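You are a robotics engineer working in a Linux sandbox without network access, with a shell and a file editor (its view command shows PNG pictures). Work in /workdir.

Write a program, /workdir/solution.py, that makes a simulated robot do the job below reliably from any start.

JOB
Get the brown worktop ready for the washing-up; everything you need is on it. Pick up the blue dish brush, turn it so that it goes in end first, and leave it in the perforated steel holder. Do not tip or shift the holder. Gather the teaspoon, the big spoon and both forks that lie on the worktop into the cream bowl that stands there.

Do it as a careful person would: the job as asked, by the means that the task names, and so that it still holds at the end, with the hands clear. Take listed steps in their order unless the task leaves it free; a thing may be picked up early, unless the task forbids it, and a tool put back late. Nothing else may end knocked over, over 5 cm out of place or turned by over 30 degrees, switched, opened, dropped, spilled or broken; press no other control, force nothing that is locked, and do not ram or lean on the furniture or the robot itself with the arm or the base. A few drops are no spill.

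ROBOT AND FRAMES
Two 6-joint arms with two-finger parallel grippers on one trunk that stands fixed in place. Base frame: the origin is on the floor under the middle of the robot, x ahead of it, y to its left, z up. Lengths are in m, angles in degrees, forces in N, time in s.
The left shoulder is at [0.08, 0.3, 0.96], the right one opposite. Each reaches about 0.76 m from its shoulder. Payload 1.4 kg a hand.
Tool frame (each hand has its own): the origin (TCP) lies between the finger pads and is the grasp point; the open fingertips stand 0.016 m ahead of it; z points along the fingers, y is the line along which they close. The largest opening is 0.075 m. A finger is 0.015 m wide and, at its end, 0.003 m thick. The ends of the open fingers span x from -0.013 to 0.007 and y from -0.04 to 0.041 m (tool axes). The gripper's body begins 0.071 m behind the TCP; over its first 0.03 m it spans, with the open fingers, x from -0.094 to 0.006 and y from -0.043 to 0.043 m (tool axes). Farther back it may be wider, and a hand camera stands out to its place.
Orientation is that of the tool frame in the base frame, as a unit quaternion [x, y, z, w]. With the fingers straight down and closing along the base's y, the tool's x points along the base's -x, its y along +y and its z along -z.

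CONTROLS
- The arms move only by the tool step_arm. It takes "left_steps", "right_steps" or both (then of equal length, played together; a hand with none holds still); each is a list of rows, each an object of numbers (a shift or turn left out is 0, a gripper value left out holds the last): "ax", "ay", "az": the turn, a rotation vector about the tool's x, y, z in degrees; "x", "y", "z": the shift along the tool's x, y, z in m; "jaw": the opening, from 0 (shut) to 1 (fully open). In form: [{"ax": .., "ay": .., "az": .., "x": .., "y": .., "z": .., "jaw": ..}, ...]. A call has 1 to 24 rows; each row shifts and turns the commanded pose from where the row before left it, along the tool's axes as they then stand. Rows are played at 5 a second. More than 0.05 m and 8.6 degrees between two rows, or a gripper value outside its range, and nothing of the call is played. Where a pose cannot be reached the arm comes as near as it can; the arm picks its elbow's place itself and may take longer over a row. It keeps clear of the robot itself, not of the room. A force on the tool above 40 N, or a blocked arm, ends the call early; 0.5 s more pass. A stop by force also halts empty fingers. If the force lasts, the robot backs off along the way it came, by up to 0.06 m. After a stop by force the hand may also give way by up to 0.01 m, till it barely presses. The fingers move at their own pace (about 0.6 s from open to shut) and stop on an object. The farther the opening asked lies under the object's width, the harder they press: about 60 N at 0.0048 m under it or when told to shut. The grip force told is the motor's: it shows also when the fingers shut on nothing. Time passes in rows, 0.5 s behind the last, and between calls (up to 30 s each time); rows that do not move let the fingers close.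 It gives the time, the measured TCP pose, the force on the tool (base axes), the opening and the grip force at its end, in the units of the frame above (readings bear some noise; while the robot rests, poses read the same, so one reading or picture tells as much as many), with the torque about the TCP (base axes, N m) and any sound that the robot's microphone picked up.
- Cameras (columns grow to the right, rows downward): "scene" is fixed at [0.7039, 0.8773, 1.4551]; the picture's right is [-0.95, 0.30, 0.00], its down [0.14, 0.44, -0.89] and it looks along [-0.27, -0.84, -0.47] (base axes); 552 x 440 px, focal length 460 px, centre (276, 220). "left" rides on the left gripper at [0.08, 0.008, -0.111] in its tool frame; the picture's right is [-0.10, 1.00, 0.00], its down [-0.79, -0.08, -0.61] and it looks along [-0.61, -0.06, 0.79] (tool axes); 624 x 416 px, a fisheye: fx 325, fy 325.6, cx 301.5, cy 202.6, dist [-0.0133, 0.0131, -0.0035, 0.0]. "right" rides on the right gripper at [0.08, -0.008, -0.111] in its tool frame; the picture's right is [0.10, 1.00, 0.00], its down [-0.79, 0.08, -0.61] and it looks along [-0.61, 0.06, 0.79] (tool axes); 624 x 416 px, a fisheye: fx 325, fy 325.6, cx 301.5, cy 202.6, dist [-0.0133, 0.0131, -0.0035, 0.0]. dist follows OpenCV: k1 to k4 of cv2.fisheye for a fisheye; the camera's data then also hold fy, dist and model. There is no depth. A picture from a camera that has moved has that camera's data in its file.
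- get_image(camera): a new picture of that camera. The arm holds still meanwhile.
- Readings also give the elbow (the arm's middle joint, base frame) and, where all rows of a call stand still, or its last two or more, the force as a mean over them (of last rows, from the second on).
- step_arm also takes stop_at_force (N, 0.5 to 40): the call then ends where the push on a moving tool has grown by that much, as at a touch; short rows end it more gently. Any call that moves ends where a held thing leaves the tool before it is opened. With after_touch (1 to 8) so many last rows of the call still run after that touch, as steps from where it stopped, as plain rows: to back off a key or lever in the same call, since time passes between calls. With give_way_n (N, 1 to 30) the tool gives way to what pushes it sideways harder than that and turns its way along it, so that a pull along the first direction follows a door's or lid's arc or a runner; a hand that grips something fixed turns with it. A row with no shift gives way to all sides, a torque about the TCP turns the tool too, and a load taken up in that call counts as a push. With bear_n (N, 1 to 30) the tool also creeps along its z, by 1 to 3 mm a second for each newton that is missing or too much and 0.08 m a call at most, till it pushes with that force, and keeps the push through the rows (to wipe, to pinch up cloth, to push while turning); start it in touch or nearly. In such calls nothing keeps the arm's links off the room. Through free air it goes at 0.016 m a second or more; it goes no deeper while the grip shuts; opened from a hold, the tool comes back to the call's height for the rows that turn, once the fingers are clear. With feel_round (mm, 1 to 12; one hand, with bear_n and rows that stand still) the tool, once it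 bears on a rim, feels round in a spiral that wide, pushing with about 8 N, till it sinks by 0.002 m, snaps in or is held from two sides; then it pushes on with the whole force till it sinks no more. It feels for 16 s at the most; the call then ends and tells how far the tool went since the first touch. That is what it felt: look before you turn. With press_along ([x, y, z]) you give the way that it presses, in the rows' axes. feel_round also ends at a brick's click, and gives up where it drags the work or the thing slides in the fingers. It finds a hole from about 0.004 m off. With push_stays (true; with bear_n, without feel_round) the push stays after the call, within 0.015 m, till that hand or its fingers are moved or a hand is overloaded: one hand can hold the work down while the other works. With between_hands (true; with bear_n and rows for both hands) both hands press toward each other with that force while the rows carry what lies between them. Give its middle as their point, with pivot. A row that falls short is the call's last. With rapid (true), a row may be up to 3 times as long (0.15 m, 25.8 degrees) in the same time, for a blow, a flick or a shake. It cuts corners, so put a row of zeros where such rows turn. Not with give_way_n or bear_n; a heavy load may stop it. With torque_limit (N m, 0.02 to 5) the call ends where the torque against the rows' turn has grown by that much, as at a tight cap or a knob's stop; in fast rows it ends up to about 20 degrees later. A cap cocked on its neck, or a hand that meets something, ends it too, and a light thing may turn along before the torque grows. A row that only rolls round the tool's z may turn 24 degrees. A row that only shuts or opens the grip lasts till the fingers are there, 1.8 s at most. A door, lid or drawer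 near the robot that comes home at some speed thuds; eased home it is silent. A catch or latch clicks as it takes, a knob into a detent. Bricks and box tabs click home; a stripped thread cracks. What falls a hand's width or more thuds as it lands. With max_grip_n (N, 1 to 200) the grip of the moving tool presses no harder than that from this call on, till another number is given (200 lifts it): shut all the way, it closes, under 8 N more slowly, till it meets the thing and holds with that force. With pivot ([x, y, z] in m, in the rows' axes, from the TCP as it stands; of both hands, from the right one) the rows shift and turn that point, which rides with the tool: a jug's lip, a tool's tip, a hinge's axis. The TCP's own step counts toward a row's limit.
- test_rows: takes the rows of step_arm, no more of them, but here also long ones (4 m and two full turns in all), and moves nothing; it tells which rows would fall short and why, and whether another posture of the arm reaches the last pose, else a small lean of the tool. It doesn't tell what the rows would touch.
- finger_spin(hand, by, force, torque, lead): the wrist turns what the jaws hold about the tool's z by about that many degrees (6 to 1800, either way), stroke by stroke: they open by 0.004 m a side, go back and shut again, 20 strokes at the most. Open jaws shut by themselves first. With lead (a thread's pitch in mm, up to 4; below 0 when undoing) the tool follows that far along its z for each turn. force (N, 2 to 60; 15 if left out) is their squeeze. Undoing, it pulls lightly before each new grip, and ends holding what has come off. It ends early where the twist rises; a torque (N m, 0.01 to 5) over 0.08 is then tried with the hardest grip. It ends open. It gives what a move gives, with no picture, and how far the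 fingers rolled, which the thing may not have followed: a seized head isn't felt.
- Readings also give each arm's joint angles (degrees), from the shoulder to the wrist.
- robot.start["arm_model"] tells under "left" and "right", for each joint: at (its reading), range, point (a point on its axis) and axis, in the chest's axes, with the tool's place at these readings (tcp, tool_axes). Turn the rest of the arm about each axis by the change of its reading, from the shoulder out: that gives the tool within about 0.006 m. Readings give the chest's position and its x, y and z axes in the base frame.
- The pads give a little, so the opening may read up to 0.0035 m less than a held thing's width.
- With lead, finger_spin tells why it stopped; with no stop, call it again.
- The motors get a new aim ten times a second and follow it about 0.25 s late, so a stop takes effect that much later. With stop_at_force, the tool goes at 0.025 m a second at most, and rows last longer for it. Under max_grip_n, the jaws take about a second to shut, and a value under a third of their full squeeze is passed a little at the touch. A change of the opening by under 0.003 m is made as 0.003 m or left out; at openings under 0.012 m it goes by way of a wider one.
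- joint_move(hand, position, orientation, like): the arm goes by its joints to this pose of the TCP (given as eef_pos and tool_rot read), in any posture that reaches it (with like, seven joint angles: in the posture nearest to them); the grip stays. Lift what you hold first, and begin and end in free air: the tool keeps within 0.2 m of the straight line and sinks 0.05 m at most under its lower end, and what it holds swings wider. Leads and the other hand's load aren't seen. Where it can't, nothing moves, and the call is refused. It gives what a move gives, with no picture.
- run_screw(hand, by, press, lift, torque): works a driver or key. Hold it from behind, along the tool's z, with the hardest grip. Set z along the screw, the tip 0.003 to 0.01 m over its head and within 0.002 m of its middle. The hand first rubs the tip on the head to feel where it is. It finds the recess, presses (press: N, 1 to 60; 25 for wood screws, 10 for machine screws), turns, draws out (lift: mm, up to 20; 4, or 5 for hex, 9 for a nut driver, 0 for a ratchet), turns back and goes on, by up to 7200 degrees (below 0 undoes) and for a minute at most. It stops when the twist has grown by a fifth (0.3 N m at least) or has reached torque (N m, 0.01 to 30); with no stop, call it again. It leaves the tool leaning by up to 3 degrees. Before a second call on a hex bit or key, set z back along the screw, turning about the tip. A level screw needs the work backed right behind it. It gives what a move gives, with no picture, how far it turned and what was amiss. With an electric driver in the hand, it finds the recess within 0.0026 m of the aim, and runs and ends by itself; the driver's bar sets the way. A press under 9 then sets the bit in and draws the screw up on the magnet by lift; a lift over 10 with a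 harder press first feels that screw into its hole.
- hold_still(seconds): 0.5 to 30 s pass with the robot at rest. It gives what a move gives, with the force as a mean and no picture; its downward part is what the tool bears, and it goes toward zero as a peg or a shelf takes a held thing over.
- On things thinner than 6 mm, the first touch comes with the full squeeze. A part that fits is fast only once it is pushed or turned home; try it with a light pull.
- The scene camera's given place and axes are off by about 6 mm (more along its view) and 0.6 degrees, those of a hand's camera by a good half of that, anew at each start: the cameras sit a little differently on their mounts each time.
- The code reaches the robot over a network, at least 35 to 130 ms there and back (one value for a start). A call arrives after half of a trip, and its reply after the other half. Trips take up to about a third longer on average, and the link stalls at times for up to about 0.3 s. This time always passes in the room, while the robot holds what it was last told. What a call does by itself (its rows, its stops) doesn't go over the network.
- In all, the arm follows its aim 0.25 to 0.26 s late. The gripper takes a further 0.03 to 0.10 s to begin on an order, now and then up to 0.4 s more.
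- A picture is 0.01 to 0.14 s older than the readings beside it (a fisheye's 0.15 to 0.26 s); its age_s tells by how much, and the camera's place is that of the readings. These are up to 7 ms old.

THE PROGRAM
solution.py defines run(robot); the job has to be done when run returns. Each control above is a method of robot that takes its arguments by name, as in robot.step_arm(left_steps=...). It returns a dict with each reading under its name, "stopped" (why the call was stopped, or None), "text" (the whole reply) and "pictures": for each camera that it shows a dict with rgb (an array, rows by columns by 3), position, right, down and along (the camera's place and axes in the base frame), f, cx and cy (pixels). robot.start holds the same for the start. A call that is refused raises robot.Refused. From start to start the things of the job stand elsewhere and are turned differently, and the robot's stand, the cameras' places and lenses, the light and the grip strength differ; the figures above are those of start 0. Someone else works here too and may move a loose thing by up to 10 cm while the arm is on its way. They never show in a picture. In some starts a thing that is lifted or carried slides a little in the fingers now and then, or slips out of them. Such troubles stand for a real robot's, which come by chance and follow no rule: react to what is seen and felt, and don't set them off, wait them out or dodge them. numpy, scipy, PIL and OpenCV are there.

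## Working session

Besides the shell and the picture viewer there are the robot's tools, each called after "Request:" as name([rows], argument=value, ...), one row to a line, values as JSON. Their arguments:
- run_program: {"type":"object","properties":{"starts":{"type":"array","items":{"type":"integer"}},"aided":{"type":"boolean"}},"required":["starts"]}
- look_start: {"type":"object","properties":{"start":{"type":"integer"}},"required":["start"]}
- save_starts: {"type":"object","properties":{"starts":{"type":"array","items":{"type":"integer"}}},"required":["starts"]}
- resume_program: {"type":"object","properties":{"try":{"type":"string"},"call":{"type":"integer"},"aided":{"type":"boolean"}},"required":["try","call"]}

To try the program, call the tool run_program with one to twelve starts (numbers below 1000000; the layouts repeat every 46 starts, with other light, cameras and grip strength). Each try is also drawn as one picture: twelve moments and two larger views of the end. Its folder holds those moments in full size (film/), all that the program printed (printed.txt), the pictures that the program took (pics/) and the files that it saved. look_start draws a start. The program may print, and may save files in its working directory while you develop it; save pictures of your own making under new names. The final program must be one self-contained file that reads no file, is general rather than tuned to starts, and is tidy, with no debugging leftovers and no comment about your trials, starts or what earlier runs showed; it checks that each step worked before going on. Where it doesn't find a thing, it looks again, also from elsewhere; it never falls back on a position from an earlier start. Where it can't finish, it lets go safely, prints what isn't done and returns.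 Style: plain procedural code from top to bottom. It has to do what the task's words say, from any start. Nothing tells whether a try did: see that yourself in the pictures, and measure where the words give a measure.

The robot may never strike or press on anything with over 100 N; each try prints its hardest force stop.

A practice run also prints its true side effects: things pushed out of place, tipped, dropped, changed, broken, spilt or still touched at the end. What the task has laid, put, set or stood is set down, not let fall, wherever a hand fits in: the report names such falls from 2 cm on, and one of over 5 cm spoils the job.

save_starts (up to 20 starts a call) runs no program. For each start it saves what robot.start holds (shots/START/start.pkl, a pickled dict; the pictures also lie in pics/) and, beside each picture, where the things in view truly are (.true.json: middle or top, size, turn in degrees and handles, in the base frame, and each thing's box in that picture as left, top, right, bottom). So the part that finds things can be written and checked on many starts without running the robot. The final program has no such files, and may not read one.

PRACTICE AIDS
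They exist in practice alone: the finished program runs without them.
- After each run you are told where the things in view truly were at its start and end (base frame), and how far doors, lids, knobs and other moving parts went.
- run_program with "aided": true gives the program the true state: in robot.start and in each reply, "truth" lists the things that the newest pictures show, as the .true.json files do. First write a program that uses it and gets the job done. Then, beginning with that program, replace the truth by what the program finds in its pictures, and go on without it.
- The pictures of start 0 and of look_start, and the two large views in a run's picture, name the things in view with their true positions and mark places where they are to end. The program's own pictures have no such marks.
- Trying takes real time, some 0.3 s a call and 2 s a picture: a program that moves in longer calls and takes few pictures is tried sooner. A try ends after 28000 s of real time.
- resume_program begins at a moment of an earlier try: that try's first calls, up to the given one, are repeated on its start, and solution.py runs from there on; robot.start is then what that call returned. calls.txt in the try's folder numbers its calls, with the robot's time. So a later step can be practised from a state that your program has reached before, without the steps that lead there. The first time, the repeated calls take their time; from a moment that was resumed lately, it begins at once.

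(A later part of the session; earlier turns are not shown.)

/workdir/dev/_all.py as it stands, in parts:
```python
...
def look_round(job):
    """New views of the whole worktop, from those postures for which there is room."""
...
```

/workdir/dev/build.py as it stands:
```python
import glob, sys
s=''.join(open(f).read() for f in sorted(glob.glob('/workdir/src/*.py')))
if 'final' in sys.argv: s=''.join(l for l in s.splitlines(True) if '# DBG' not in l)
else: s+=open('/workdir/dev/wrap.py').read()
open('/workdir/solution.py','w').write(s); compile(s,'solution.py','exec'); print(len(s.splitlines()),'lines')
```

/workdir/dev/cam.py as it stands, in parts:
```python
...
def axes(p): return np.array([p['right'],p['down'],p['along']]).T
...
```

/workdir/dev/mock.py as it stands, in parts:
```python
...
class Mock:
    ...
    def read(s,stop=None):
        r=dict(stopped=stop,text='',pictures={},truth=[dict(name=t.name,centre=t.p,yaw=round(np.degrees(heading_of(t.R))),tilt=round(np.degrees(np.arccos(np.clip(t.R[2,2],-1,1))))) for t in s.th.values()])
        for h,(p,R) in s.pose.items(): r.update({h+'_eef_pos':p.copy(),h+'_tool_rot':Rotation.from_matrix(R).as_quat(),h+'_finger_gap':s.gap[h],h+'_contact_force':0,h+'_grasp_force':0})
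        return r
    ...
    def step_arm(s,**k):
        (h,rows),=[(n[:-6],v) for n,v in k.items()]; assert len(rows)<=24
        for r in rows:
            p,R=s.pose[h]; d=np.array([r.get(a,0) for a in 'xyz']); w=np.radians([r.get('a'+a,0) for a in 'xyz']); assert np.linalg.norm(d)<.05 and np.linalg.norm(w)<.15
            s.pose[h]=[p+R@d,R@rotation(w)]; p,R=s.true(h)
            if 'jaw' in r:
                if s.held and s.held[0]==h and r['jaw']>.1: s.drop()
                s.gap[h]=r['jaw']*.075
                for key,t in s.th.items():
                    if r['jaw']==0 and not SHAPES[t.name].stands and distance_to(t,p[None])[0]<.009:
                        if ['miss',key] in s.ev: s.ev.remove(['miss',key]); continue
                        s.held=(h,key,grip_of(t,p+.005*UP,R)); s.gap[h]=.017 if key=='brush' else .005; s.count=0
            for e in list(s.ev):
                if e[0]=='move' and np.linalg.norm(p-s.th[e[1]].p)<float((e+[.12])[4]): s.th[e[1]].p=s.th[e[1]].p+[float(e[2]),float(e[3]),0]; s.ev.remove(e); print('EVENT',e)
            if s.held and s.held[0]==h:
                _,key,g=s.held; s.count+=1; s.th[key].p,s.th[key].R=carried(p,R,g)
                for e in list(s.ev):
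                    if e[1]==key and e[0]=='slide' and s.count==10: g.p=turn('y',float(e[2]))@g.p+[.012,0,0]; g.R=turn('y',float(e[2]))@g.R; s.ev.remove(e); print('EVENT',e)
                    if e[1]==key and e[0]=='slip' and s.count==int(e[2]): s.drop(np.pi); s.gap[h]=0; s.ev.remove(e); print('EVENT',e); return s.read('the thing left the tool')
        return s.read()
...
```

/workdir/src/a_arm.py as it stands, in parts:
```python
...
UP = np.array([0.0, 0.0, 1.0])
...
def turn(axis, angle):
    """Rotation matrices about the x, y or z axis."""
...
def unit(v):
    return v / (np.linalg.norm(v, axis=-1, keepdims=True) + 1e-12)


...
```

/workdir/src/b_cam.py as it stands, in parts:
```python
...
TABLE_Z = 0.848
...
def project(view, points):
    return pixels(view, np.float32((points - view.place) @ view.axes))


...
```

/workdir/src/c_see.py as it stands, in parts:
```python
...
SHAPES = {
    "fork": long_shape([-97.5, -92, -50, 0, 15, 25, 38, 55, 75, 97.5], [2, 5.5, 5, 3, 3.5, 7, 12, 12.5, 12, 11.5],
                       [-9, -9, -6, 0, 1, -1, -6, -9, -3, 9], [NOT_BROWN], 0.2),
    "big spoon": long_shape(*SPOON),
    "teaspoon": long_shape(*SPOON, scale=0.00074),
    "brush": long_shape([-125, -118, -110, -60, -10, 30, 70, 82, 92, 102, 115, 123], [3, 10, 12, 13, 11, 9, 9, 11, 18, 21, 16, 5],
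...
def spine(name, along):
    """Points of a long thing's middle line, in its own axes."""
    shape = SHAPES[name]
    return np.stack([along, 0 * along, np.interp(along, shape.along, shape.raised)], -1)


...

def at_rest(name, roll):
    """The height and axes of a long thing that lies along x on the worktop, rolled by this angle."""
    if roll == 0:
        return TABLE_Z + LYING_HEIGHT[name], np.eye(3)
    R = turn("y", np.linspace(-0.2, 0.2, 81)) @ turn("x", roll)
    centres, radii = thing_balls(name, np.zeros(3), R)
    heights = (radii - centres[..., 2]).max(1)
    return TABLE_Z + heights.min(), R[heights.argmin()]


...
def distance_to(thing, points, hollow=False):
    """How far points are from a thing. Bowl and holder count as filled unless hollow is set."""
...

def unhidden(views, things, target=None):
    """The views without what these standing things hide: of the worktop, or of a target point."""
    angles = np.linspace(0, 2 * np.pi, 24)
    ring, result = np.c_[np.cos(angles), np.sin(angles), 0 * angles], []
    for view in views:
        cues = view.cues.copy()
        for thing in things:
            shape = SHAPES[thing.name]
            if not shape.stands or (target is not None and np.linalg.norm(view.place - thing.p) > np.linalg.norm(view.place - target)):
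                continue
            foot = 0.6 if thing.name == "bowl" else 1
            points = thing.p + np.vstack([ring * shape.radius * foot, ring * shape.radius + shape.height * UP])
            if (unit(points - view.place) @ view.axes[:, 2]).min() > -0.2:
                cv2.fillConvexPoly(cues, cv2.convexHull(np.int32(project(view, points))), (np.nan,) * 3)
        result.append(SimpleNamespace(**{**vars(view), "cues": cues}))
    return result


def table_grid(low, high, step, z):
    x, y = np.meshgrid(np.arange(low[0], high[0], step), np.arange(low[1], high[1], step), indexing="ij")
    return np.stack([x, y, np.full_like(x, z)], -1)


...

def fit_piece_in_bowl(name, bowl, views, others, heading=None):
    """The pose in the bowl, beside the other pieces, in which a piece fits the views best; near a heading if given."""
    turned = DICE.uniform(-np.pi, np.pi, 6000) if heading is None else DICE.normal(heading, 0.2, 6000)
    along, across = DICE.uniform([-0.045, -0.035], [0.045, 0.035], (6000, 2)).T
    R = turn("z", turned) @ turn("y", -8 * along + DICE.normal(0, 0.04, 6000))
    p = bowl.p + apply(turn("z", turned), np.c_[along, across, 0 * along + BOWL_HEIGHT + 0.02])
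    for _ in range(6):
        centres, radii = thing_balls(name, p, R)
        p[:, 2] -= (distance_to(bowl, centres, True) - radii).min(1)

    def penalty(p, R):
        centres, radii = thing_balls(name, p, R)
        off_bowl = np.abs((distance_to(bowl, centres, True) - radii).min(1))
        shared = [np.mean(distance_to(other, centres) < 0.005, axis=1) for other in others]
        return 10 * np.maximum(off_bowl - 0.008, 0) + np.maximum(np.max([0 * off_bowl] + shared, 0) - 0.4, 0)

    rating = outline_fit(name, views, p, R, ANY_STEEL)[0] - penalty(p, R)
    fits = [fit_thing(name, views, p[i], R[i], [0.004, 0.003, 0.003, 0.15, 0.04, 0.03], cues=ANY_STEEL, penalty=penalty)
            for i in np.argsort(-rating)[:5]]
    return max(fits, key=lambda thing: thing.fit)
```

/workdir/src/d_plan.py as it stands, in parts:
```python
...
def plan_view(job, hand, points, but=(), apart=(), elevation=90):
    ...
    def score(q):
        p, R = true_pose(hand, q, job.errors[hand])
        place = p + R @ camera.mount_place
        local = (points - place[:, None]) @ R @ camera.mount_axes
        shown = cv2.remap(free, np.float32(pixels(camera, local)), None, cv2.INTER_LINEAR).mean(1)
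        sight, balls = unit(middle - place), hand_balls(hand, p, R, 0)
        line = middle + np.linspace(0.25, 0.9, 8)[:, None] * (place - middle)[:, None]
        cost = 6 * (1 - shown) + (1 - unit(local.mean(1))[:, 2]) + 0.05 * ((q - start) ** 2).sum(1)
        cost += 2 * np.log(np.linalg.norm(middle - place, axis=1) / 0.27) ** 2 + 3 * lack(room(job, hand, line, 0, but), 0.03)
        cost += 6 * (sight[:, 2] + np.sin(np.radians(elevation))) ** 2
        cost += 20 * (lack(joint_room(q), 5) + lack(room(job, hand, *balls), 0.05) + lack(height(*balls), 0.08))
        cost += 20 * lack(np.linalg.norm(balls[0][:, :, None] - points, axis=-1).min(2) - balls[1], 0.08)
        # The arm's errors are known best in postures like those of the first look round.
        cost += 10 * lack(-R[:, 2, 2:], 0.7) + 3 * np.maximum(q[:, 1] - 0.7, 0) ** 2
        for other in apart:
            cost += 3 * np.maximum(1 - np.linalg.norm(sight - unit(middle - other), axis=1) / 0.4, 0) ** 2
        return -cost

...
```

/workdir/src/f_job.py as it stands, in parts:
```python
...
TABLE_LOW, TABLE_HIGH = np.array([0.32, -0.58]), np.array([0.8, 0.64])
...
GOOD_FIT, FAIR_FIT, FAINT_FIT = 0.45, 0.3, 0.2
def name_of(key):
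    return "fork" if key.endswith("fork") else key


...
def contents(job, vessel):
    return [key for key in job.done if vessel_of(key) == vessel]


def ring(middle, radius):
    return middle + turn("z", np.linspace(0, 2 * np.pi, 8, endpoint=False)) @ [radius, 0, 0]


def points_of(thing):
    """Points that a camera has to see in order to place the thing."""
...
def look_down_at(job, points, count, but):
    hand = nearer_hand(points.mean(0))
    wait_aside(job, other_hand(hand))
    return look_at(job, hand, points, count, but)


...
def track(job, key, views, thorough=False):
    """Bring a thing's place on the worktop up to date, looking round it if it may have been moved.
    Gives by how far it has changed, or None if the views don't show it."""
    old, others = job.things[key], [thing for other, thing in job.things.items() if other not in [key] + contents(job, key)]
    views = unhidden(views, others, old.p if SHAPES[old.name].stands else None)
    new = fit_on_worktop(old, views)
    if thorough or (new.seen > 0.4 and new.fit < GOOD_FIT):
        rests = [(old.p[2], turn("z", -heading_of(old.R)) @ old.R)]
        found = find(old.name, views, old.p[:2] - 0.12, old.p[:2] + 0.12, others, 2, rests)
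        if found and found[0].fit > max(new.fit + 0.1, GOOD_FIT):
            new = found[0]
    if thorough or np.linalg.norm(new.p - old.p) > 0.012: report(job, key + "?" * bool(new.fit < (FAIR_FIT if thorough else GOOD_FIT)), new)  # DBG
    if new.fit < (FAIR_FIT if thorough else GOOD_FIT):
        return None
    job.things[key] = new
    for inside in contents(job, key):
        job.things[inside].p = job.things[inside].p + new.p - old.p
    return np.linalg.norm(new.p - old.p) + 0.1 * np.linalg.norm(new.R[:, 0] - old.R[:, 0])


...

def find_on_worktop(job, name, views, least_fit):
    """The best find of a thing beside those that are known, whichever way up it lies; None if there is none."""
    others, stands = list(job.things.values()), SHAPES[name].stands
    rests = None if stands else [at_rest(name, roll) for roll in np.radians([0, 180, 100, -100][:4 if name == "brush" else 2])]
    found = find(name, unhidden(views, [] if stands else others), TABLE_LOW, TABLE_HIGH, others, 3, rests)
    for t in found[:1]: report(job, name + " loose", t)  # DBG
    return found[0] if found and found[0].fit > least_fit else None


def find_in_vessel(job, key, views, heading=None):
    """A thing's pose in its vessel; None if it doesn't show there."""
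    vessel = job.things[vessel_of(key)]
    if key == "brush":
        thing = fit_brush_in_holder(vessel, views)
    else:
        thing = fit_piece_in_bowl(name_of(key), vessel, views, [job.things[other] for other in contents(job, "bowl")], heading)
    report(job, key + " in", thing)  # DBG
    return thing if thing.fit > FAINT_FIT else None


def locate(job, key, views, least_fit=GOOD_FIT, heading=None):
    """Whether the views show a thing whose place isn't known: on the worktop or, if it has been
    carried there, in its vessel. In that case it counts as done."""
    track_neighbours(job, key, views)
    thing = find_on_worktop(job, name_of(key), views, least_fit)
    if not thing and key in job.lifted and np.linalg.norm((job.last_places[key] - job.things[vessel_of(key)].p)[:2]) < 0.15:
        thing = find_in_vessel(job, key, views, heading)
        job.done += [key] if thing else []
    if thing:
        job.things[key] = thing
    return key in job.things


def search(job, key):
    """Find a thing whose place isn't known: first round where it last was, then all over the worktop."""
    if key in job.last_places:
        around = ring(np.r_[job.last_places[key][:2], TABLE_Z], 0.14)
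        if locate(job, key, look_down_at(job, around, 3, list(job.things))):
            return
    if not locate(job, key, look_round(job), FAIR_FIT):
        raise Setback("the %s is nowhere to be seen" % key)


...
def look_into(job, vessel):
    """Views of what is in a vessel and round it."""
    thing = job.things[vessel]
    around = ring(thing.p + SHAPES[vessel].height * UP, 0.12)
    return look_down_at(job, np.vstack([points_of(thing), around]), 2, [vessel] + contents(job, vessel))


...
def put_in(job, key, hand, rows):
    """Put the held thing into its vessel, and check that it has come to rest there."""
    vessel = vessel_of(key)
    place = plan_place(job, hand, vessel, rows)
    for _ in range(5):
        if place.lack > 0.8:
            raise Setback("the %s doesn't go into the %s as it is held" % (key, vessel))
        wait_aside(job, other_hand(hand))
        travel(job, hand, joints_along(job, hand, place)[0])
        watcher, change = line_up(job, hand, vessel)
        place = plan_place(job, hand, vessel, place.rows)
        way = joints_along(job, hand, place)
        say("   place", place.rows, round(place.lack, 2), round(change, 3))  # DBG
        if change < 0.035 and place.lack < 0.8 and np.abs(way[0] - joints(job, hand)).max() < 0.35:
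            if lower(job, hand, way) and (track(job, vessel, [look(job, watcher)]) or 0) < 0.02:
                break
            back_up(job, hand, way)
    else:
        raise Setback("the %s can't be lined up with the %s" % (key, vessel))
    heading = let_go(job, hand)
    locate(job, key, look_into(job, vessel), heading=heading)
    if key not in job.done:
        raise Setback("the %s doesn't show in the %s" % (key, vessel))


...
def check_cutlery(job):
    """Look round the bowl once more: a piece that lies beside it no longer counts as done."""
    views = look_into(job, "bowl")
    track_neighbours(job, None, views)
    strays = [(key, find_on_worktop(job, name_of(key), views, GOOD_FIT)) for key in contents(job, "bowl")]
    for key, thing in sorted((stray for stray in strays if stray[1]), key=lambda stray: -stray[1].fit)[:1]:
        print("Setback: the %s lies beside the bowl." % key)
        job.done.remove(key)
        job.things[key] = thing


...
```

```bash
cd /workdir && python3 - <<'EOF'
def sub(f, a, b):
    s=open(f).read(); assert s.count(a)==1,(f,a,s.count(a)); open(f,'w').write(s.replace(a,b))
f='src/d_plan.py'
sub(f,"cost += 6 * (sight[:, 2]","cost += 10 * (sight[:, 2]")
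sub(f,"np.linalg.norm(sight - unit(middle - other), axis=1) / 0.4","np.linalg.norm((sight - unit(middle - other))[:, :2], axis=1) / 0.4")
EOF
python3 dev/build.py; export OMP_NUM_THREADS=1 OPENBLAS_NUM_THREADS=1; (python3 dev/mock.py 0 > /tmp/m0 2>&1 & python3 dev/mock.py 3 slip:teaspoon:12 move:bowl:0.05:0.06:0.1 slide:brush:0.2 > /tmp/m3 2>&1; wait); cat /tmp/m0 /tmp/m3; cut -c1-150 /tmp/mock0/log.txt | head -70
```

```text
1432 lines
[232] calls 232 real 76 s cpu 76
[232] {'brush': 29, 'teaspoon': 7, 'big spoon': 19, 'fork': 23, 'fork2': 18}
[72] EVENT ['slide', 'brush', '0.2']
[120] EVENT ['slip', 'teaspoon', '12']
[121] Setback: the teaspoon isn't in the fingers.
[146] Setback: the teaspoon isn't in the fingers.
[171] Setback: the teaspoon isn't in the fingers.
[196] Setback: the teaspoon isn't in the fingers.
Setback: the teaspoon isn't in the fingers.
[221] aborted
[221] calls 221 real 79 s cpu 79
[221] {'brush': 27, 'teaspoon': 163, 'big spoon': 300, 'fork': 198, 'fork2': 314}
   [58] bowl           0.76/0.47 at [509. -67.] err [-1.  1.]
   [58] holder         0.80/0.49 at [ 719. -275.] err [-1.  1.]
   [58] brush          0.75/0.50 at [ 614. -429.  868.] yaw -1 tilt 1 err [ 0. -0.  0.] true -1/0
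   [58] salt shaker    0.91/0.56 at [687. 335.] err [-3. -1.]
   [58] teaspoon       0.96/0.75 at [ 449. -271.  854.] yaw -167 tilt 0 err [ 0. -1. -1.] true -167/0
   [58] big spoon      0.91/0.57 at [ 520. -335.  857.] yaw -1 tilt 0 err [-0.  0. -0.] true 0/0
   [58] first fork     0.89/0.46 at [516.  82. 859.] yaw 179 tilt 0 err [-0. -0. -0.] true 179/0
   [58] second fork    0.88/0.47 at [520. 334. 858.] yaw -52 tilt 0 err [ 0. -0. -1.] true -52/0
   [61] brush          0.97/1.00 at [ 614. -429.  869.] yaw -1 tilt 1 err [-0. -0.  1.] true -1/0
   plan brush right 0 [ 0.05  0.63 -0.02 -0.03  0.51 -0.24  0.33 -0.02 -0.01  0.01  0.27 -0.03 -0.02] 0.0 0.0
   [65] brush          0.76/0.64 at [ 623. -430.  869.] yaw -0 tilt 1 err [ 9. -1.  1.] true -1/0
   [68] brush          0.72/0.64 at [ 624. -431.  869.] yaw -0 tilt 2 err [10. -2.  1.] true -1/0
   at grasp [-0.06  0.01 -5.04] 0
   gap 0.017 0 0
   [81] holder         0.87/1.00 at [ 721. -275.] err [1. 1.]
   [81] held before    0.00/0.00 at [ 672. -260. 1146.] yaw 126 tilt 95 err [-2.  1. 10.] true 119/93
   [81] held brush     0.94/1.00 at [ 674. -261. 1135.] yaw 120 tilt 94 err [-0. -0. -1.] true 119/93
   place [ 0.31 -0.25  0.08 -0.02 -0.01  0.04  0.27 -0.03 -0.02] 0.11 0.02
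   lowered [-0.  0.  0.] 0
   [86] let go         0.00/0.00 at [ 698. -258.  978.] yaw 60 tilt 75 err [-0. -0. -1.] true 66/74
   [98] brush loose    0.17/0.44 at [ 500. -263.  868.] yaw 11 tilt 0 err [-236.  -12.  -93.] true 54/69
   [98] brush in       0.95/1.00 at [ 735. -250.  961.] yaw 53 tilt 67 err [-1.  0. -0.] true 54/69
   [101] teaspoon       0.99/1.00 at [ 448. -270.  854.] yaw -167 tilt 0 err [-1.  0. -1.] true -167/0
   plan teaspoon right 3 [ 0.02  0.06  0.    0.01  3.35  0.23 -0.03  0.01  0.    0.05] 0.0 0.0
   [105] teaspoon       0.99/1.00 at [ 449. -270.  854.] yaw -167 tilt 0 err [-0. -0. -1.] true -167/0
   [108] teaspoon       0.99/1.00 at [ 449. -270.  854.] yaw -167 tilt 0 err [-0. -0. -1.] true -167/0
   at grasp [-0.06 -0.01 -5.01] 0
   gap 0.005 0 0
   [115] bowl           0.95/0.67 at [508. -68.] err [-2. -0.]
   [115] held before    0.00/0.00 at [518. -65. 956.] yaw -169 tilt 14 err [-0. -0. -1.] true -169/14
   [115] held teaspoon  0.69/0.31 at [518. -65. 956.] yaw -169 tilt 14 err [-0. -0. -1.] true -169/14
   place [ 3.38  0.23 -0.04  0.01  0.    0.05] 0.0 0.002
   lowered [ 0. -0.  0.] 0
   [119] let go         0.00/0.00 at [517. -66. 896.] yaw -166 tilt 14 err [-0. -0. -1.] true -166/13
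   [128] teaspoon loose 0.27/0.52 at [410. 130. 857.] yaw -65 tilt 1 err [-108.  196.  -33.] true -166/13
   [128] teaspoon in    0.82/1.00 at [519. -66. 891.] yaw -165 tilt 9 err [ 1. -0.  1.] true -166/13
   [131] big spoon      0.99/1.00 at [ 520. -335.  857.] yaw -0 tilt 0 err [-0. -0. -0.] true 0/0
   plan big spoon right 0 [ 0.01  0.46  0.    0.01 -0.18  0.19  0.09 -0.02  0.    0.06] 0.0 0.0
   [135] big spoon      0.94/0.64 at [ 522. -335.  857.] yaw -0 tilt 0 err [ 2.  0. -0.] true 0/0
   [138] big spoon      0.93/0.58 at [ 521. -335.  856.] yaw 1 tilt 0 err [ 1.  0. -1.] true 0/0
   at grasp [-0.08  0.01 -5.05] 0
   gap 0.005 0 0
   [145] bowl           0.95/0.67 at [512. -68.] err [ 2. -0.]
   [145] held before    0.00/0.00 at [490. -64. 967.] yaw -11 tilt 12 err [ 0. -0. -1.] true -12/12
   [145] held big spoon 0.63/0.31 at [488. -63. 966.] yaw -13 tilt 11 err [-2.  2. -3.] true -12/12
   place [-0.21  0.19  0.01 -0.02  0.    0.06] 0.0 0.007
   lowered [-0. -0. -0.] 0
   [149] let go         0.00/0.00 at [488. -64. 907.] yaw -12 tilt 11 err [-2.  2. -3.] true -11/12
   [158] big spoon loose 0.29/0.33 at [395. 106. 859.] yaw 159 tilt 0 err [-95. 172. -45.] true -11/12
   [158] big spoon in   0.69/1.00 at [488. -64. 904.] yaw -11 tilt 11 err [-3.  1. -1.] true -11/12
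   [162] first fork     0.99/1.00 at [515.  82. 860.] yaw 179 tilt 0 err [-1. -0.  1.] true 179/0
   plan first fork left 3 [ 0.    0.52  0.    0.02  1.88  0.18 -0.14  0.01 -0.02  0.07] 0.0 0.0
   [166] first fork     0.98/0.89 at [514.  82. 860.] yaw 179 tilt 0 err [-2.  0.  1.] true 179/0
   [169] first fork     0.98/0.92 at [515.  82. 860.] yaw 179 tilt 0 err [-1. -0.  1.] true 179/0
   [169] bowl           0.57/0.25 at [ 453. -147.] err [-57. -79.]
   at grasp [-0.07  0.04 -5.05] 0
   gap 0.005 0 0
   [176] bowl           0.76/0.42 at [511. -67.] err [1. 1.]
   [176] held before    0.00/0.00 at [ 465. -164.  977.] yaw 118 tilt 12 err [-1.  1.  1.] true 118/12
   [176] held fork      0.81/0.33 at [ 465. -163.  975.] yaw 119 tilt 13 err [-1.  2. -2.] true 118/12
   place [ 2.2   0.17 -0.02  0.02 -0.01  0.07] 0.0 0.104
   [179] bowl           0.82/0.64 at [511. -68.] err [ 1. -0.]
   [179] held before    0.00/0.00 at [527. -81. 977.] yaw 126 tilt 10 err [-1.  2. -2.] true 125/10
   [179] held fork      0.57/0.31 at [526. -83. 981.] yaw 122 tilt 11 err [-2. -0.  2.] true 125/10
   place [ 2.21  0.17 -0.05  0.02 -0.01  0.07] 0.0 0.012
   lowered [-0.  0. -0.] 0
   [183] let go         0.00/0.00 at [527. -82. 917.] yaw 127 tilt 10 err [-2. -1.  2.] true 130/13
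   [192] fork loose     0.44/0.21 at [495. 310. 853.] yaw -27 tilt 172 err [-25. -24.  -6.] true -52/0
   [192] first fork in  0.68/1.00 at [528. -82. 905.] yaw 129 tilt 11 err [-0.  0.  0.] true 130/13
   [198] second fork    0.99/1.00 at [520. 334. 859.] yaw -52 tilt 0 err [ 0. -0. -0.] true -52/0
```

```bash
cd /workdir && python3 - <<'EOF'
def sub(f, a, b):
    s=open(f).read(); assert s.count(a)==1,(f,a,s.count(a)); open(f,'w').write(s.replace(a,b))
f='src/c_see.py'
s=open(f).read(); i=s.index('def unhidden'); j=s.index('def table_grid')
s=s[:i]+'''def unhidden(views, things, target=None):
    """The views without what these things hide: of the worktop, or of a target point."""
    result = []
    for view in views:
        cues, depth = view.cues.copy(), np.inf if target is None else np.linalg.norm(view.place - target)
        for part in (part for thing in things if np.linalg.norm(view.place - thing.p) < depth for part in convex_parts(thing)):
            if (unit(part - view.place) @ view.axes[:, 2]).min() > -0.2:
                cv2.fillConvexPoly(cues, cv2.convexHull(np.int32(project(view, part))), (np.nan,) * 3)
        result.append(SimpleNamespace(**{**vars(view), "cues": cues}))
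    return result


'''+s[j:]
s=s.replace('''def at_rest(name, roll):''','''def ring(middle, radius, count=8):
    return middle + turn("z", np.linspace(0, 2 * np.pi, count, endpoint=False)) @ [radius, 0, 0]


def convex_parts(thing):
    """Sets of points whose hulls together cover a thing."""
    shape = SHAPES[thing.name]
    if shape.stands:
        foot = shape.radius * (0.6 if thing.name == "bowl" else 1)
        return [np.vstack([ring(thing.p, foot, 24), ring(thing.p + shape.height * UP, shape.radius, 24)])]
    section = np.array([[0, 1, 0], [0, -1, 0], [0, 0, shape.roundness], [0, 0, -shape.roundness]])
    sections = spine(thing.name, shape.along)[:, None] + shape.half_width[:, None, None] * section
    return [thing.p + np.vstack(pair) @ thing.R.T for pair in zip(sections, sections[1:])]


def at_rest(name, roll):''')
open(f,'w').write(s)
f='src/f_job.py'
sub(f,'''def ring(middle, radius):
    return middle + turn("z", np.linspace(0, 2 * np.pi, 8, endpoint=False)) @ [radius, 0, 0]


''','')
sub(f,'''        if found and found[0].fit > max(new.fit + 0.1, GOOD_FIT):
''','''        if found and found[0].fit > max(new.fit + 0.1, GOOD_FIT) and (thorough or found[0].seen > 0.4):
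''')
sub(f,'''def find_on_worktop(job, name, views, least_fit):
    """The best find of a thing beside those that are known, whichever way up it lies; None if there is none."""
''','''def find_on_worktop(job, name, views, near=None):
    """A thing beside those that are known, whichever way up it lies, near a place or anywhere; None if there is none."""
    low, high = (TABLE_LOW, TABLE_HIGH) if near is None else (near[:2] - 0.22, near[:2] + 0.22)
''')
sub(f,'''others), TABLE_LOW, TABLE_HIGH, others, 3, rests)''','''others), low, high, others, 3, rests)''')
sub(f,'''found[0].fit > least_fit else None''','''found[0].fit > (FAIR_FIT if near is None else GOOD_FIT) else None''')
sub(f,'''def locate(job, key, views, least_fit=GOOD_FIT, heading=None):''','''def locate(job, key, views, near=None, heading=None):''')
sub(f,'''name_of(key), views, least_fit)''','''name_of(key), views, near)''')
sub(f,'''    if key in job.last_places:
        around = ring(np.r_[job.last_places[key][:2], TABLE_Z], 0.14)
        if locate(job, key, look_down_at(job, around, 3, list(job.things))):
            return
    if not locate(job, key, look_round(job), FAIR_FIT):
''','''    if key in job.last_places:
        place = np.r_[job.last_places[key][:2], TABLE_Z]
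        if locate(job, key, look_down_at(job, ring(place, 0.14), 3, list(job.things)), place):
            return
    if not locate(job, key, look_round(job)):
''')
sub(f,"look_into(job, vessel), heading=heading)","look_into(job, vessel), job.last_places[key], heading)")
sub(f,'''name_of(key), views, GOOD_FIT)) for''','''name_of(key), views, job.things["bowl"].p)) for''')
sub('dev/mock.py',"distance_to(t,p[None])[0]<.009","distance_to(t,np.array([p,p+.01*R[:,2]])).min()<.009")
EOF
python3 dev/build.py; export OMP_NUM_THREADS=1 OPENBLAS_NUM_THREADS=1; (python3 dev/mock.py 5 miss:fork move:brush:0.03:0.06 slip:fork2:20 > /tmp/m0 2>&1 & python3 dev/mock.py 3 slip:teaspoon:12 move:bowl:0.05:0.06:0.1 slide:brush:0.2 > /tmp/m3 2>&1; wait); cat /tmp/m0 /tmp/m3; grep -E "loose|\?| in  " /tmp/mock[35]/log.txt | cut -c20-150
```

```text
1438 lines
[62] EVENT ['move', 'brush', '0.03', '0.06']
[181] EVENT ['slip', 'fork2', '20']
[182] Setback: the first fork isn't in the fingers.
[206] Setback: the second fork isn't in the fingers.
[248] Setback: the second fork doesn't show in the bowl.
[299] Setback: the teaspoon lies beside the bowl.
[342] calls 342 real 125 s cpu 125
[342] {'brush': 29, 'teaspoon': 8, 'big spoon': 21, 'fork': 19, 'fork2': 41}
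[72] EVENT ['slide', 'brush', '0.2']
[120] EVENT ['slip', 'teaspoon', '12']
[121] Setback: the teaspoon isn't in the fingers.
[151] EVENT ['move', 'bowl', '0.05', '0.06', '0.1']
[271] calls 271 real 93 s cpu 93
[271] {'brush': 27, 'teaspoon': 6, 'big spoon': 20, 'fork': 30, 'fork2': 11}
   [106] brush loose    0.16/0.44 at [ 701. -157.  867.] yaw 104 tilt 1 err [ 82.  56. -96.] true 86/89
   [106] brush in       0.80/1.00 at [ 619. -213.  959.] yaw 88 tilt 66 err [-1. -0. -4.] true 86/89
   [133] teaspoon loose 0.98/1.00 at [ 442. -181.  852.] yaw 10 tilt 0 err [-0. -1.  0.] true 10/173
   [171] teaspoon loose 0.13/0.16 at [667.   3. 854.] yaw 70 tilt 1 err [ 94. -18. -38.] true 143/155
   [171] teaspoon in    0.81/1.00 at [574.  21. 890.] yaw 140 tilt 13 err [ 1.  0. -2.] true 143/155
   [204] big spoon loose 0.21/0.41 at [423. -71. 858.] yaw -140 tilt 1 err [-125.  -89.  -46.] true 28/10
   [204] big spoon in   0.83/1.00 at [547.  18. 906.] yaw 28 tilt 10 err [-1. -0.  1.] true 28/10
   [234] fork loose     0.13/0.42 at [524. 130. 860.] yaw -81 tilt 0 err [-41.  95. -61.] true -62/9
   [234] first fork in  0.73/1.00 at [565.  37. 919.] yaw -62 tilt 7 err [-0.  1. -2.] true -62/9
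   [264] fork loose     0.16/0.38 at [752.  87. 860.] yaw -150 tilt 0 err [158.  46. -47.] true -169/12
   [270] teaspoon loose 0.09/0.11 at [650. -21. 855.] yaw 65 tilt 1 err [ 77. -42. -37.] true 143/155
   [270] big spoon loose 0.04/0.62 at [681. -18. 857.] yaw 45 tilt 0 err [133. -37. -47.] true 28/10
   [270] fork loose     0.11/0.31 at [686.  22. 858.] yaw 63 tilt 0 err [ 92. -19. -49.] true -169/12
   [270] fork loose     0.10/0.28 at [687.  17. 857.] yaw 61 tilt 1 err [ 94. -24. -50.] true -169/12
   [104] brush loose    0.12/0.64 at [ 746. -350.  868.] yaw -18 tilt 0 err [168. -52. -93.] true -57/71
   [104] brush in       0.94/1.00 at [ 578. -298.  962.] yaw -56 tilt 68 err [-1.  0.  1.] true -57/71
   [134] teaspoon loose 0.08/0.22 at [557.  12. 855.] yaw 144 tilt 0 err [ 42.  96. -35.] true -79/15
   [134] teaspoon in    0.82/1.00 at [514. -82. 890.] yaw -79 tilt 11 err [-1.  1.  0.] true -79/15
   [165] big spoon loose 0.18/0.43 at [ 362. -167.  857.] yaw -151 tilt 0 err [-137.  -67.  -46.] true 30/11
   [165] big spoon in   0.83/1.00 at [500. -99. 902.] yaw 30 tilt 11 err [ 1.  0. -2.] true 30/11
   [192] fork loose     0.26/0.62 at [396.  51. 859.] yaw 139 tilt 0 err [-103.    0.   -0.] true -177/0
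   [192] first fork in  0.57/1.00 at [506. -99. 915.] yaw 28 tilt 6 err [ 27. -79.  66.] true -41/175
   [218] fork loose     0.95/1.00 at [500.  51. 859.] yaw -177 tilt 0 err [ 1. -0. -0.] true -177/0
   [248] fork loose     0.49/0.59 at [397.  51. 856.] yaw 139 tilt 0 err [-83.  72.   7.] true -41/175
   [274] bowl?          0.00/0.00 at [519. -91.] err [0. 0.]
   [293] fork loose     0.36/0.76 at [670.  73. 860.] yaw -125 tilt 0 err [ 76. 105.   1.] true 54/0
   [299] teaspoon loose 0.53/0.63 at [614.  -6. 856.] yaw 54 tilt 1 err [ 99.  78. -34.] true -79/15
   [299] big spoon loose 0.16/0.77 at [679.  58. 858.] yaw 38 tilt 1 err [180. 157. -45.] true 30/11
   [299] fork loose     0.35/0.77 at [663.  66. 859.] yaw -125 tilt 1 err [69. 98. -0.] true 54/0
   [299] fork loose     0.35/0.77 at [664.  65. 860.] yaw -125 tilt 1 err [70. 97.  1.] true 54/0
   [335] teaspoon loose 0.33/0.43 at [ 456. -228.  859.] yaw -111 tilt 1 err [ -59. -144.  -31.] true -79/15
   [335] teaspoon in    0.56/1.00 at [ 492. -130.  904.] yaw 71 tilt 17 err [-23. -46.  14.] true -79/15
   [341] big spoon loose 0.24/0.27 at [ 450. -238.  857.] yaw -114 tilt 0 err [ -50. -138.  -47.] true 30/11
   [341] fork loose     0.25/0.25 at [ 450. -242.  859.] yaw -112 tilt 0 err [ -45. -117.  -48.] true 69/12
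   [341] fork loose     0.25/0.25 at [ 450. -242.  860.] yaw -112 tilt 0 err [ -45. -117.  -48.] true 69/12
   [341] teaspoon loose 0.22/0.35 at [ 413. -233.  855.] yaw 30 tilt 0 err [-102. -149.  -35.] true -79/15
```

```bash
cd /workdir && python3 - <<'EOF'
def sub(f, a, b):
    s=open(f).read(); assert s.count(a)==1,(f,a,s.count(a)); open(f,'w').write(s.replace(a,b))
f='src/c_see.py'
sub(f,'''        off_bowl = np.abs((distance_to(bowl, centres, True) - radii).min(1))
        shared = [np.mean(distance_to(other, centres) < 0.005, axis=1) for other in others]
        return 10 * np.maximum(off_bowl - 0.008, 0) + np.maximum(np.max([0 * off_bowl] + shared, 0) - 0.4, 0)

''','''        return 10 * np.maximum(np.abs((distance_to(bowl, centres, True) - radii).min(1)) - 0.008, 0)

''')
sub(f,'''def fit_piece_in_bowl(name, bowl, views, others, heading=None):
    """The pose in the bowl, beside the other pieces, in which a piece fits the views best; near a heading if given."""''','''def fit_piece_in_bowl(name, bowl, views, heading=None):
    """The pose in the bowl in which a piece fits the views best; near a heading if one is given."""''')
f='src/f_job.py'
sub(f,'''vessel, views, [job.things[other] for other in contents(job, "bowl")], heading)''','''vessel, unhidden(views, [job.things[other] for other in job.done]), heading)''')
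EOF
python3 dev/build.py; export OMP_NUM_THREADS=1 OPENBLAS_NUM_THREADS=1; (python3 dev/mock.py 5 > /tmp/m0 2>&1 & python3 dev/mock.py 9 > /tmp/m3 2>&1; wait); cat /tmp/m0 /tmp/m3; grep -E "\?| in  " /tmp/mock[59]/log.txt | cut -c20-150
```

```text
1436 lines
[229] calls 229 real 77 s cpu 77
[229] {'brush': 25, 'teaspoon': 10, 'big spoon': 21, 'fork': 23, 'fork2': 16}
[227] calls 227 real 75 s cpu 75
[227] {'brush': 28, 'teaspoon': 8, 'big spoon': 19, 'fork': 19, 'fork2': 17}
   [96] brush in       0.63/1.00 at [ 548. -251.  962.] yaw 122 tilt 79 err [-0.  2. -2.] true 125/107
   [126] teaspoon in    0.83/1.00 at [ 517. -101.  889.] yaw 75 tilt 12 err [ 0. -0. -1.] true 74/18
   [157] big spoon in   0.85/0.81 at [ 499. -100.  902.] yaw 26 tilt 10 err [-1. -0.  0.] true 26/11
   [189] first fork in  0.87/0.90 at [505. -87. 917.] yaw -41 tilt 8 err [ 1. -1.  0.] true -41/8
   [96] brush in       0.89/0.95 at [ 677. -106.  964.] yaw 76 tilt 119 err [-3. -3.  2.] true 67/78
   [126] teaspoon in    0.81/1.00 at [467.  55. 891.] yaw -140 tilt 11 err [-0.  0.  2.] true -139/13
   [158] big spoon in   0.82/0.52 at [438.  44. 904.] yaw 18 tilt 10 err [-2. -2. -3.] true 17/14
   [188] first fork in  0.85/0.90 at [458.  68. 916.] yaw -80 tilt 13 err [-0.  1. -1.] true -79/15
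```

```bash
cd /workdir && grep -c . /tmp/mock5/log.txt; tail -12 /tmp/mock5/log.txt | cut -c1-140
```

```text
89
   [222] second fork in 0.84/0.58 at [542. -96. 906.] yaw 155 tilt 12 err [ 0.  0. -1.] true 155/13
   [228] teaspoon loose 0.08/0.18 at [431. -58. 853.] yaw -98 tilt 0 err [-85.  43. -36.] true 74/18
   [228] big spoon loose 0.09/0.52 at [ 469. -192.  861.] yaw -56 tilt 1 err [-31. -92. -42.] true 26/11
   [228] fork loose     0.06/0.68 at [ 471. -206.  861.] yaw -35 tilt 0 err [ -33. -119.  -55.] true -41/8
   [228] fork loose     0.06/0.68 at [ 471. -206.  861.] yaw -35 tilt 0 err [ -33. -119.  -56.] true -41/8
[229] The brush is in the holder.
[229] The teaspoon is in the bowl.
[229] The big spoon is in the bowl.
[229] The first fork is in the bowl.
[229] The second fork is in the bowl.
[229] calls 229 real 77 s cpu 77
[229] {'brush': 25, 'teaspoon': 10, 'big spoon': 21, 'fork': 23, 'fork2': 16}
```

Request:
run_program(starts=[3,1,0], aided=true)

```text
start 3: the program ran to its end; ended at 428 s after 246 calls; force stops 0; side effects: none; picture: runs/012_start3/film.png
truly, at the start (base frame, m): dish brush middle [0.496, -0.436, 0.868], turned 171.0 degrees; teaspoon middle [0.452, -0.193, 0.855], turned -16.0 degrees; bowl top [0.518, -0.035, 0.863], turned 113.0 degrees; spoon middle [0.52, -0.335, 0.857], turned 0.0 degrees; fork middle [0.659, 0.105, 0.859], turned 180.0 degrees; fork middle [0.471, 0.276, 0.859], turned 12.0 degrees; cutlery holder middle [0.62, -0.24, 0.922], turned -90.0 degrees; sliding worktop middle [0.597, -0.16, 0.837], slid to 0.0 (shut 0.0, open 0.305); salt shaker middle [0.69, 0.296, 0.892], turned -90.0 degrees; bowl middle [0.518, -0.035, 0.879], turned 113.0 degrees; cutlery drawer middle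 [0.59, 0.274, 0.564], slid to 0.0 (shut 0.0, open 0.3); breakfast board middle [0.56, -0.17, 0.571], turned -90.0 degrees
truly, at the end (base frame, m): dish brush middle [0.614, -0.215, 0.955], turned 104.0 degrees; teaspoon middle [0.498, -0.041, 0.891], turned 53.0 degrees; bowl top [0.518, -0.034, 0.863], turned 111.0 degrees; spoon middle [0.475, -0.041, 0.899], turned 2.0 degrees; fork middle [0.543, -0.045, 0.907], turned 147.0 degrees; fork middle [0.487, -0.058, 0.904], turned 20.0 degrees; cutlery holder middle [0.62, -0.24, 0.922], turned -90.0 degrees
truly, parts that move: sliding worktop slides from 0 (shut) to 305 (open) mm: 0 at the start, 0 to 0 on the way, 0 at the end; cutlery drawer slides from 0 (shut) to 300 (open) mm: 0 at the start, 0 to 0 on the way, 0 at the end; narrow seat headrest slides from 0 (shut) to 60 (open) mm: -0 at the start, -0 to -0 on the way, -0 at the end; passenger headrest slides from 0 (shut) to 60 (open) mm: -0 at the start, -0 to -0 on the way, -0 at the end; plate drawer slides from 0 (shut) to 300 (open) mm: 0 at the start, 0 to 0 on the way, 0 at the end
[246] calls 246 real 557 s cpu 80

start 1: the program ran to its end; ended at 418 s after 243 calls; force stops 0; side effects: none; picture: runs/012_start1/film.png
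truly, at the start (base frame, m): dish brush middle [0.5, -0.21, 0.868], turned 0.0 degrees; cutlery holder top [0.691, -0.043, 0.852], turned -111.0 degrees; teaspoon middle [0.431, -0.026, 0.855], turned -105.0 degrees; bowl top [0.435, 0.15, 0.863], turned -92.0 degrees; spoon middle [0.433, -0.142, 0.857], turned -2.0 degrees; fork middle [0.519, 0.281, 0.859], turned -8.0 degrees; fork middle [0.476, 0.407, 0.859], turned -156.0 degrees; bowl middle [0.435, 0.15, 0.879], turned -92.0 degrees; sliding worktop middle [0.547, 0.04, 0.837], slid to 0.0 (shut 0.0, open 0.305); salt shaker middle [0.64, 0.497, 0.892], turned -90.0 degrees; bowl middle [0.468, 0.179, 0.6], turned -90.0 degrees; bowl middle [0.468, 0.161, 0.6], turned -91.0 degrees; plate middle [0.5, 0.1, 0.58], turned -90.0 degrees; plate middle [0.5, 0.09, 0.58], turned -90.0 degrees; cutlery holder middle [0.691, -0.043, 0.922], turned -111.0 degrees; cutlery drawer middle [0.54, 0.474, 0.564], slid to 0.0 (shut 0.0, open 0.3)
truly, at the end (base frame, m): dish brush middle [0.674, -0.021, 0.955], turned 113.0 degrees; cutlery holder top [0.691, -0.043, 0.852], turned -111.0 degrees; teaspoon middle [0.439, 0.161, 0.892], turned -137.0 degrees; bowl top [0.434, 0.15, 0.863], turned -93.0 degrees; spoon middle [0.416, 0.181, 0.9], turned -56.0 degrees; fork middle [0.432, 0.176, 0.906], turned -80.0 degrees; fork middle [0.457, 0.134, 0.908], turned 160.0 degrees; bowl middle [0.434, 0.15, 0.879], turned -93.0 degrees; salt shaker middle [0.64, 0.497, 0.892], turned -90.0 degrees
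truly, parts that move: sliding worktop slides from 0 (shut) to 305 (open) mm: 0 at the start, 0 to 0 on the way, 0 at the end; cutlery drawer slides from 0 (shut) to 300 (open) mm: 0 at the start, 0 to 0 on the way, 0 at the end; passenger headrest slides from 0 (shut) to 60 (open) mm: -0 at the start, -0 to -0 on the way, -0 at the end; narrow seat headrest slides from 0 (shut) to 60 (open) mm: -0 at the start, -0 to -0 on the way, -0 at the end
[243] calls 243 real 532 s cpu 77

start 0: the program ran to its end; ended at 685 s after 410 calls; force stops 0; side effects: none; picture: runs/012_start0/film.png
truly, at the start (base frame, m): dish brush middle [0.614, -0.429, 0.868], turned -1.0 degrees; cutlery holder top [0.72, -0.276, 0.852], turned 124.0 degrees; teaspoon middle [0.449, -0.27, 0.855], turned -167.0 degrees; bowl top [0.51, -0.068, 0.863], turned 160.0 degrees; spoon middle [0.52, -0.335, 0.857], turned 0.0 degrees; fork middle [0.516, 0.082, 0.859], turned 179.0 degrees; fork middle [0.52, 0.334, 0.859], turned -52.0 degrees; salt shaker middle [0.69, 0.336, 0.892], turned -90.0 degrees; cutlery drawer middle [0.59, 0.274, 0.564], slid to 0.0 (shut 0.0, open 0.3); bowl middle [0.51, -0.068, 0.879], turned 160.0 degrees
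truly, at the end (base frame, m): dish brush middle [0.72, -0.302, 0.955], turned -73.0 degrees; teaspoon middle [0.53, -0.067, 0.891], turned -148.0 degrees; bowl top [0.509, -0.068, 0.863], turned 160.0 degrees; spoon middle [0.524, -0.106, 0.899], turned 103.0 degrees; fork middle [0.531, -0.087, 0.906], turned 151.0 degrees; fork middle [0.533, -0.035, 0.905], turned -151.0 degrees; cutlery holder middle [0.719, -0.274, 0.922], turned 125.0 degrees; rosette sticker middle [0.839, -0.244, 1.12], turned -90.0 degrees; sliding worktop middle [0.597, -0.161, 0.837], slid to 0.0001 (shut 0.0, open 0.305); passenger headrest middle [0.897, -0.253, 1.1], slid to -0.0 (shut 0.0, open 0.06); bowl middle [0.509, -0.068, 0.879], turned 160.0 degrees
truly, parts that move: cutlery drawer slides from 0 (shut) to 300 (open) mm: 0 at the start, 0 to 0 on the way, 0 at the end; sliding worktop slides from 0 (shut) to 305 (open) mm: 0 at the start, 0 to 0.1 on the way, 0.1 at the end; narrow seat headrest slides from 0 (shut) to 60 (open) mm: -0 at the start, -0 to -0 on the way, -0 at the end; passenger headrest slides from 0 (shut) to 60 (open) mm: -0 at the start, -0 to -0 on the way, -0 at the end; plate drawer slides from 0 (shut) to 300 (open) mm: 0 at the start, 0 to 0 on the way, 0 at the end
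[272] Setback: the teaspoon lies beside the bowl.
[275] Setback: the teaspoon doesn't show where it was.
[320] Setback: the teaspoon is nowhere to be seen.
[365] Setback: the teaspoon is nowhere to be seen.
Setback: the teaspoon is nowhere to be seen.
[410] aborted
[410] calls 410 real 815 s cpu 91
```

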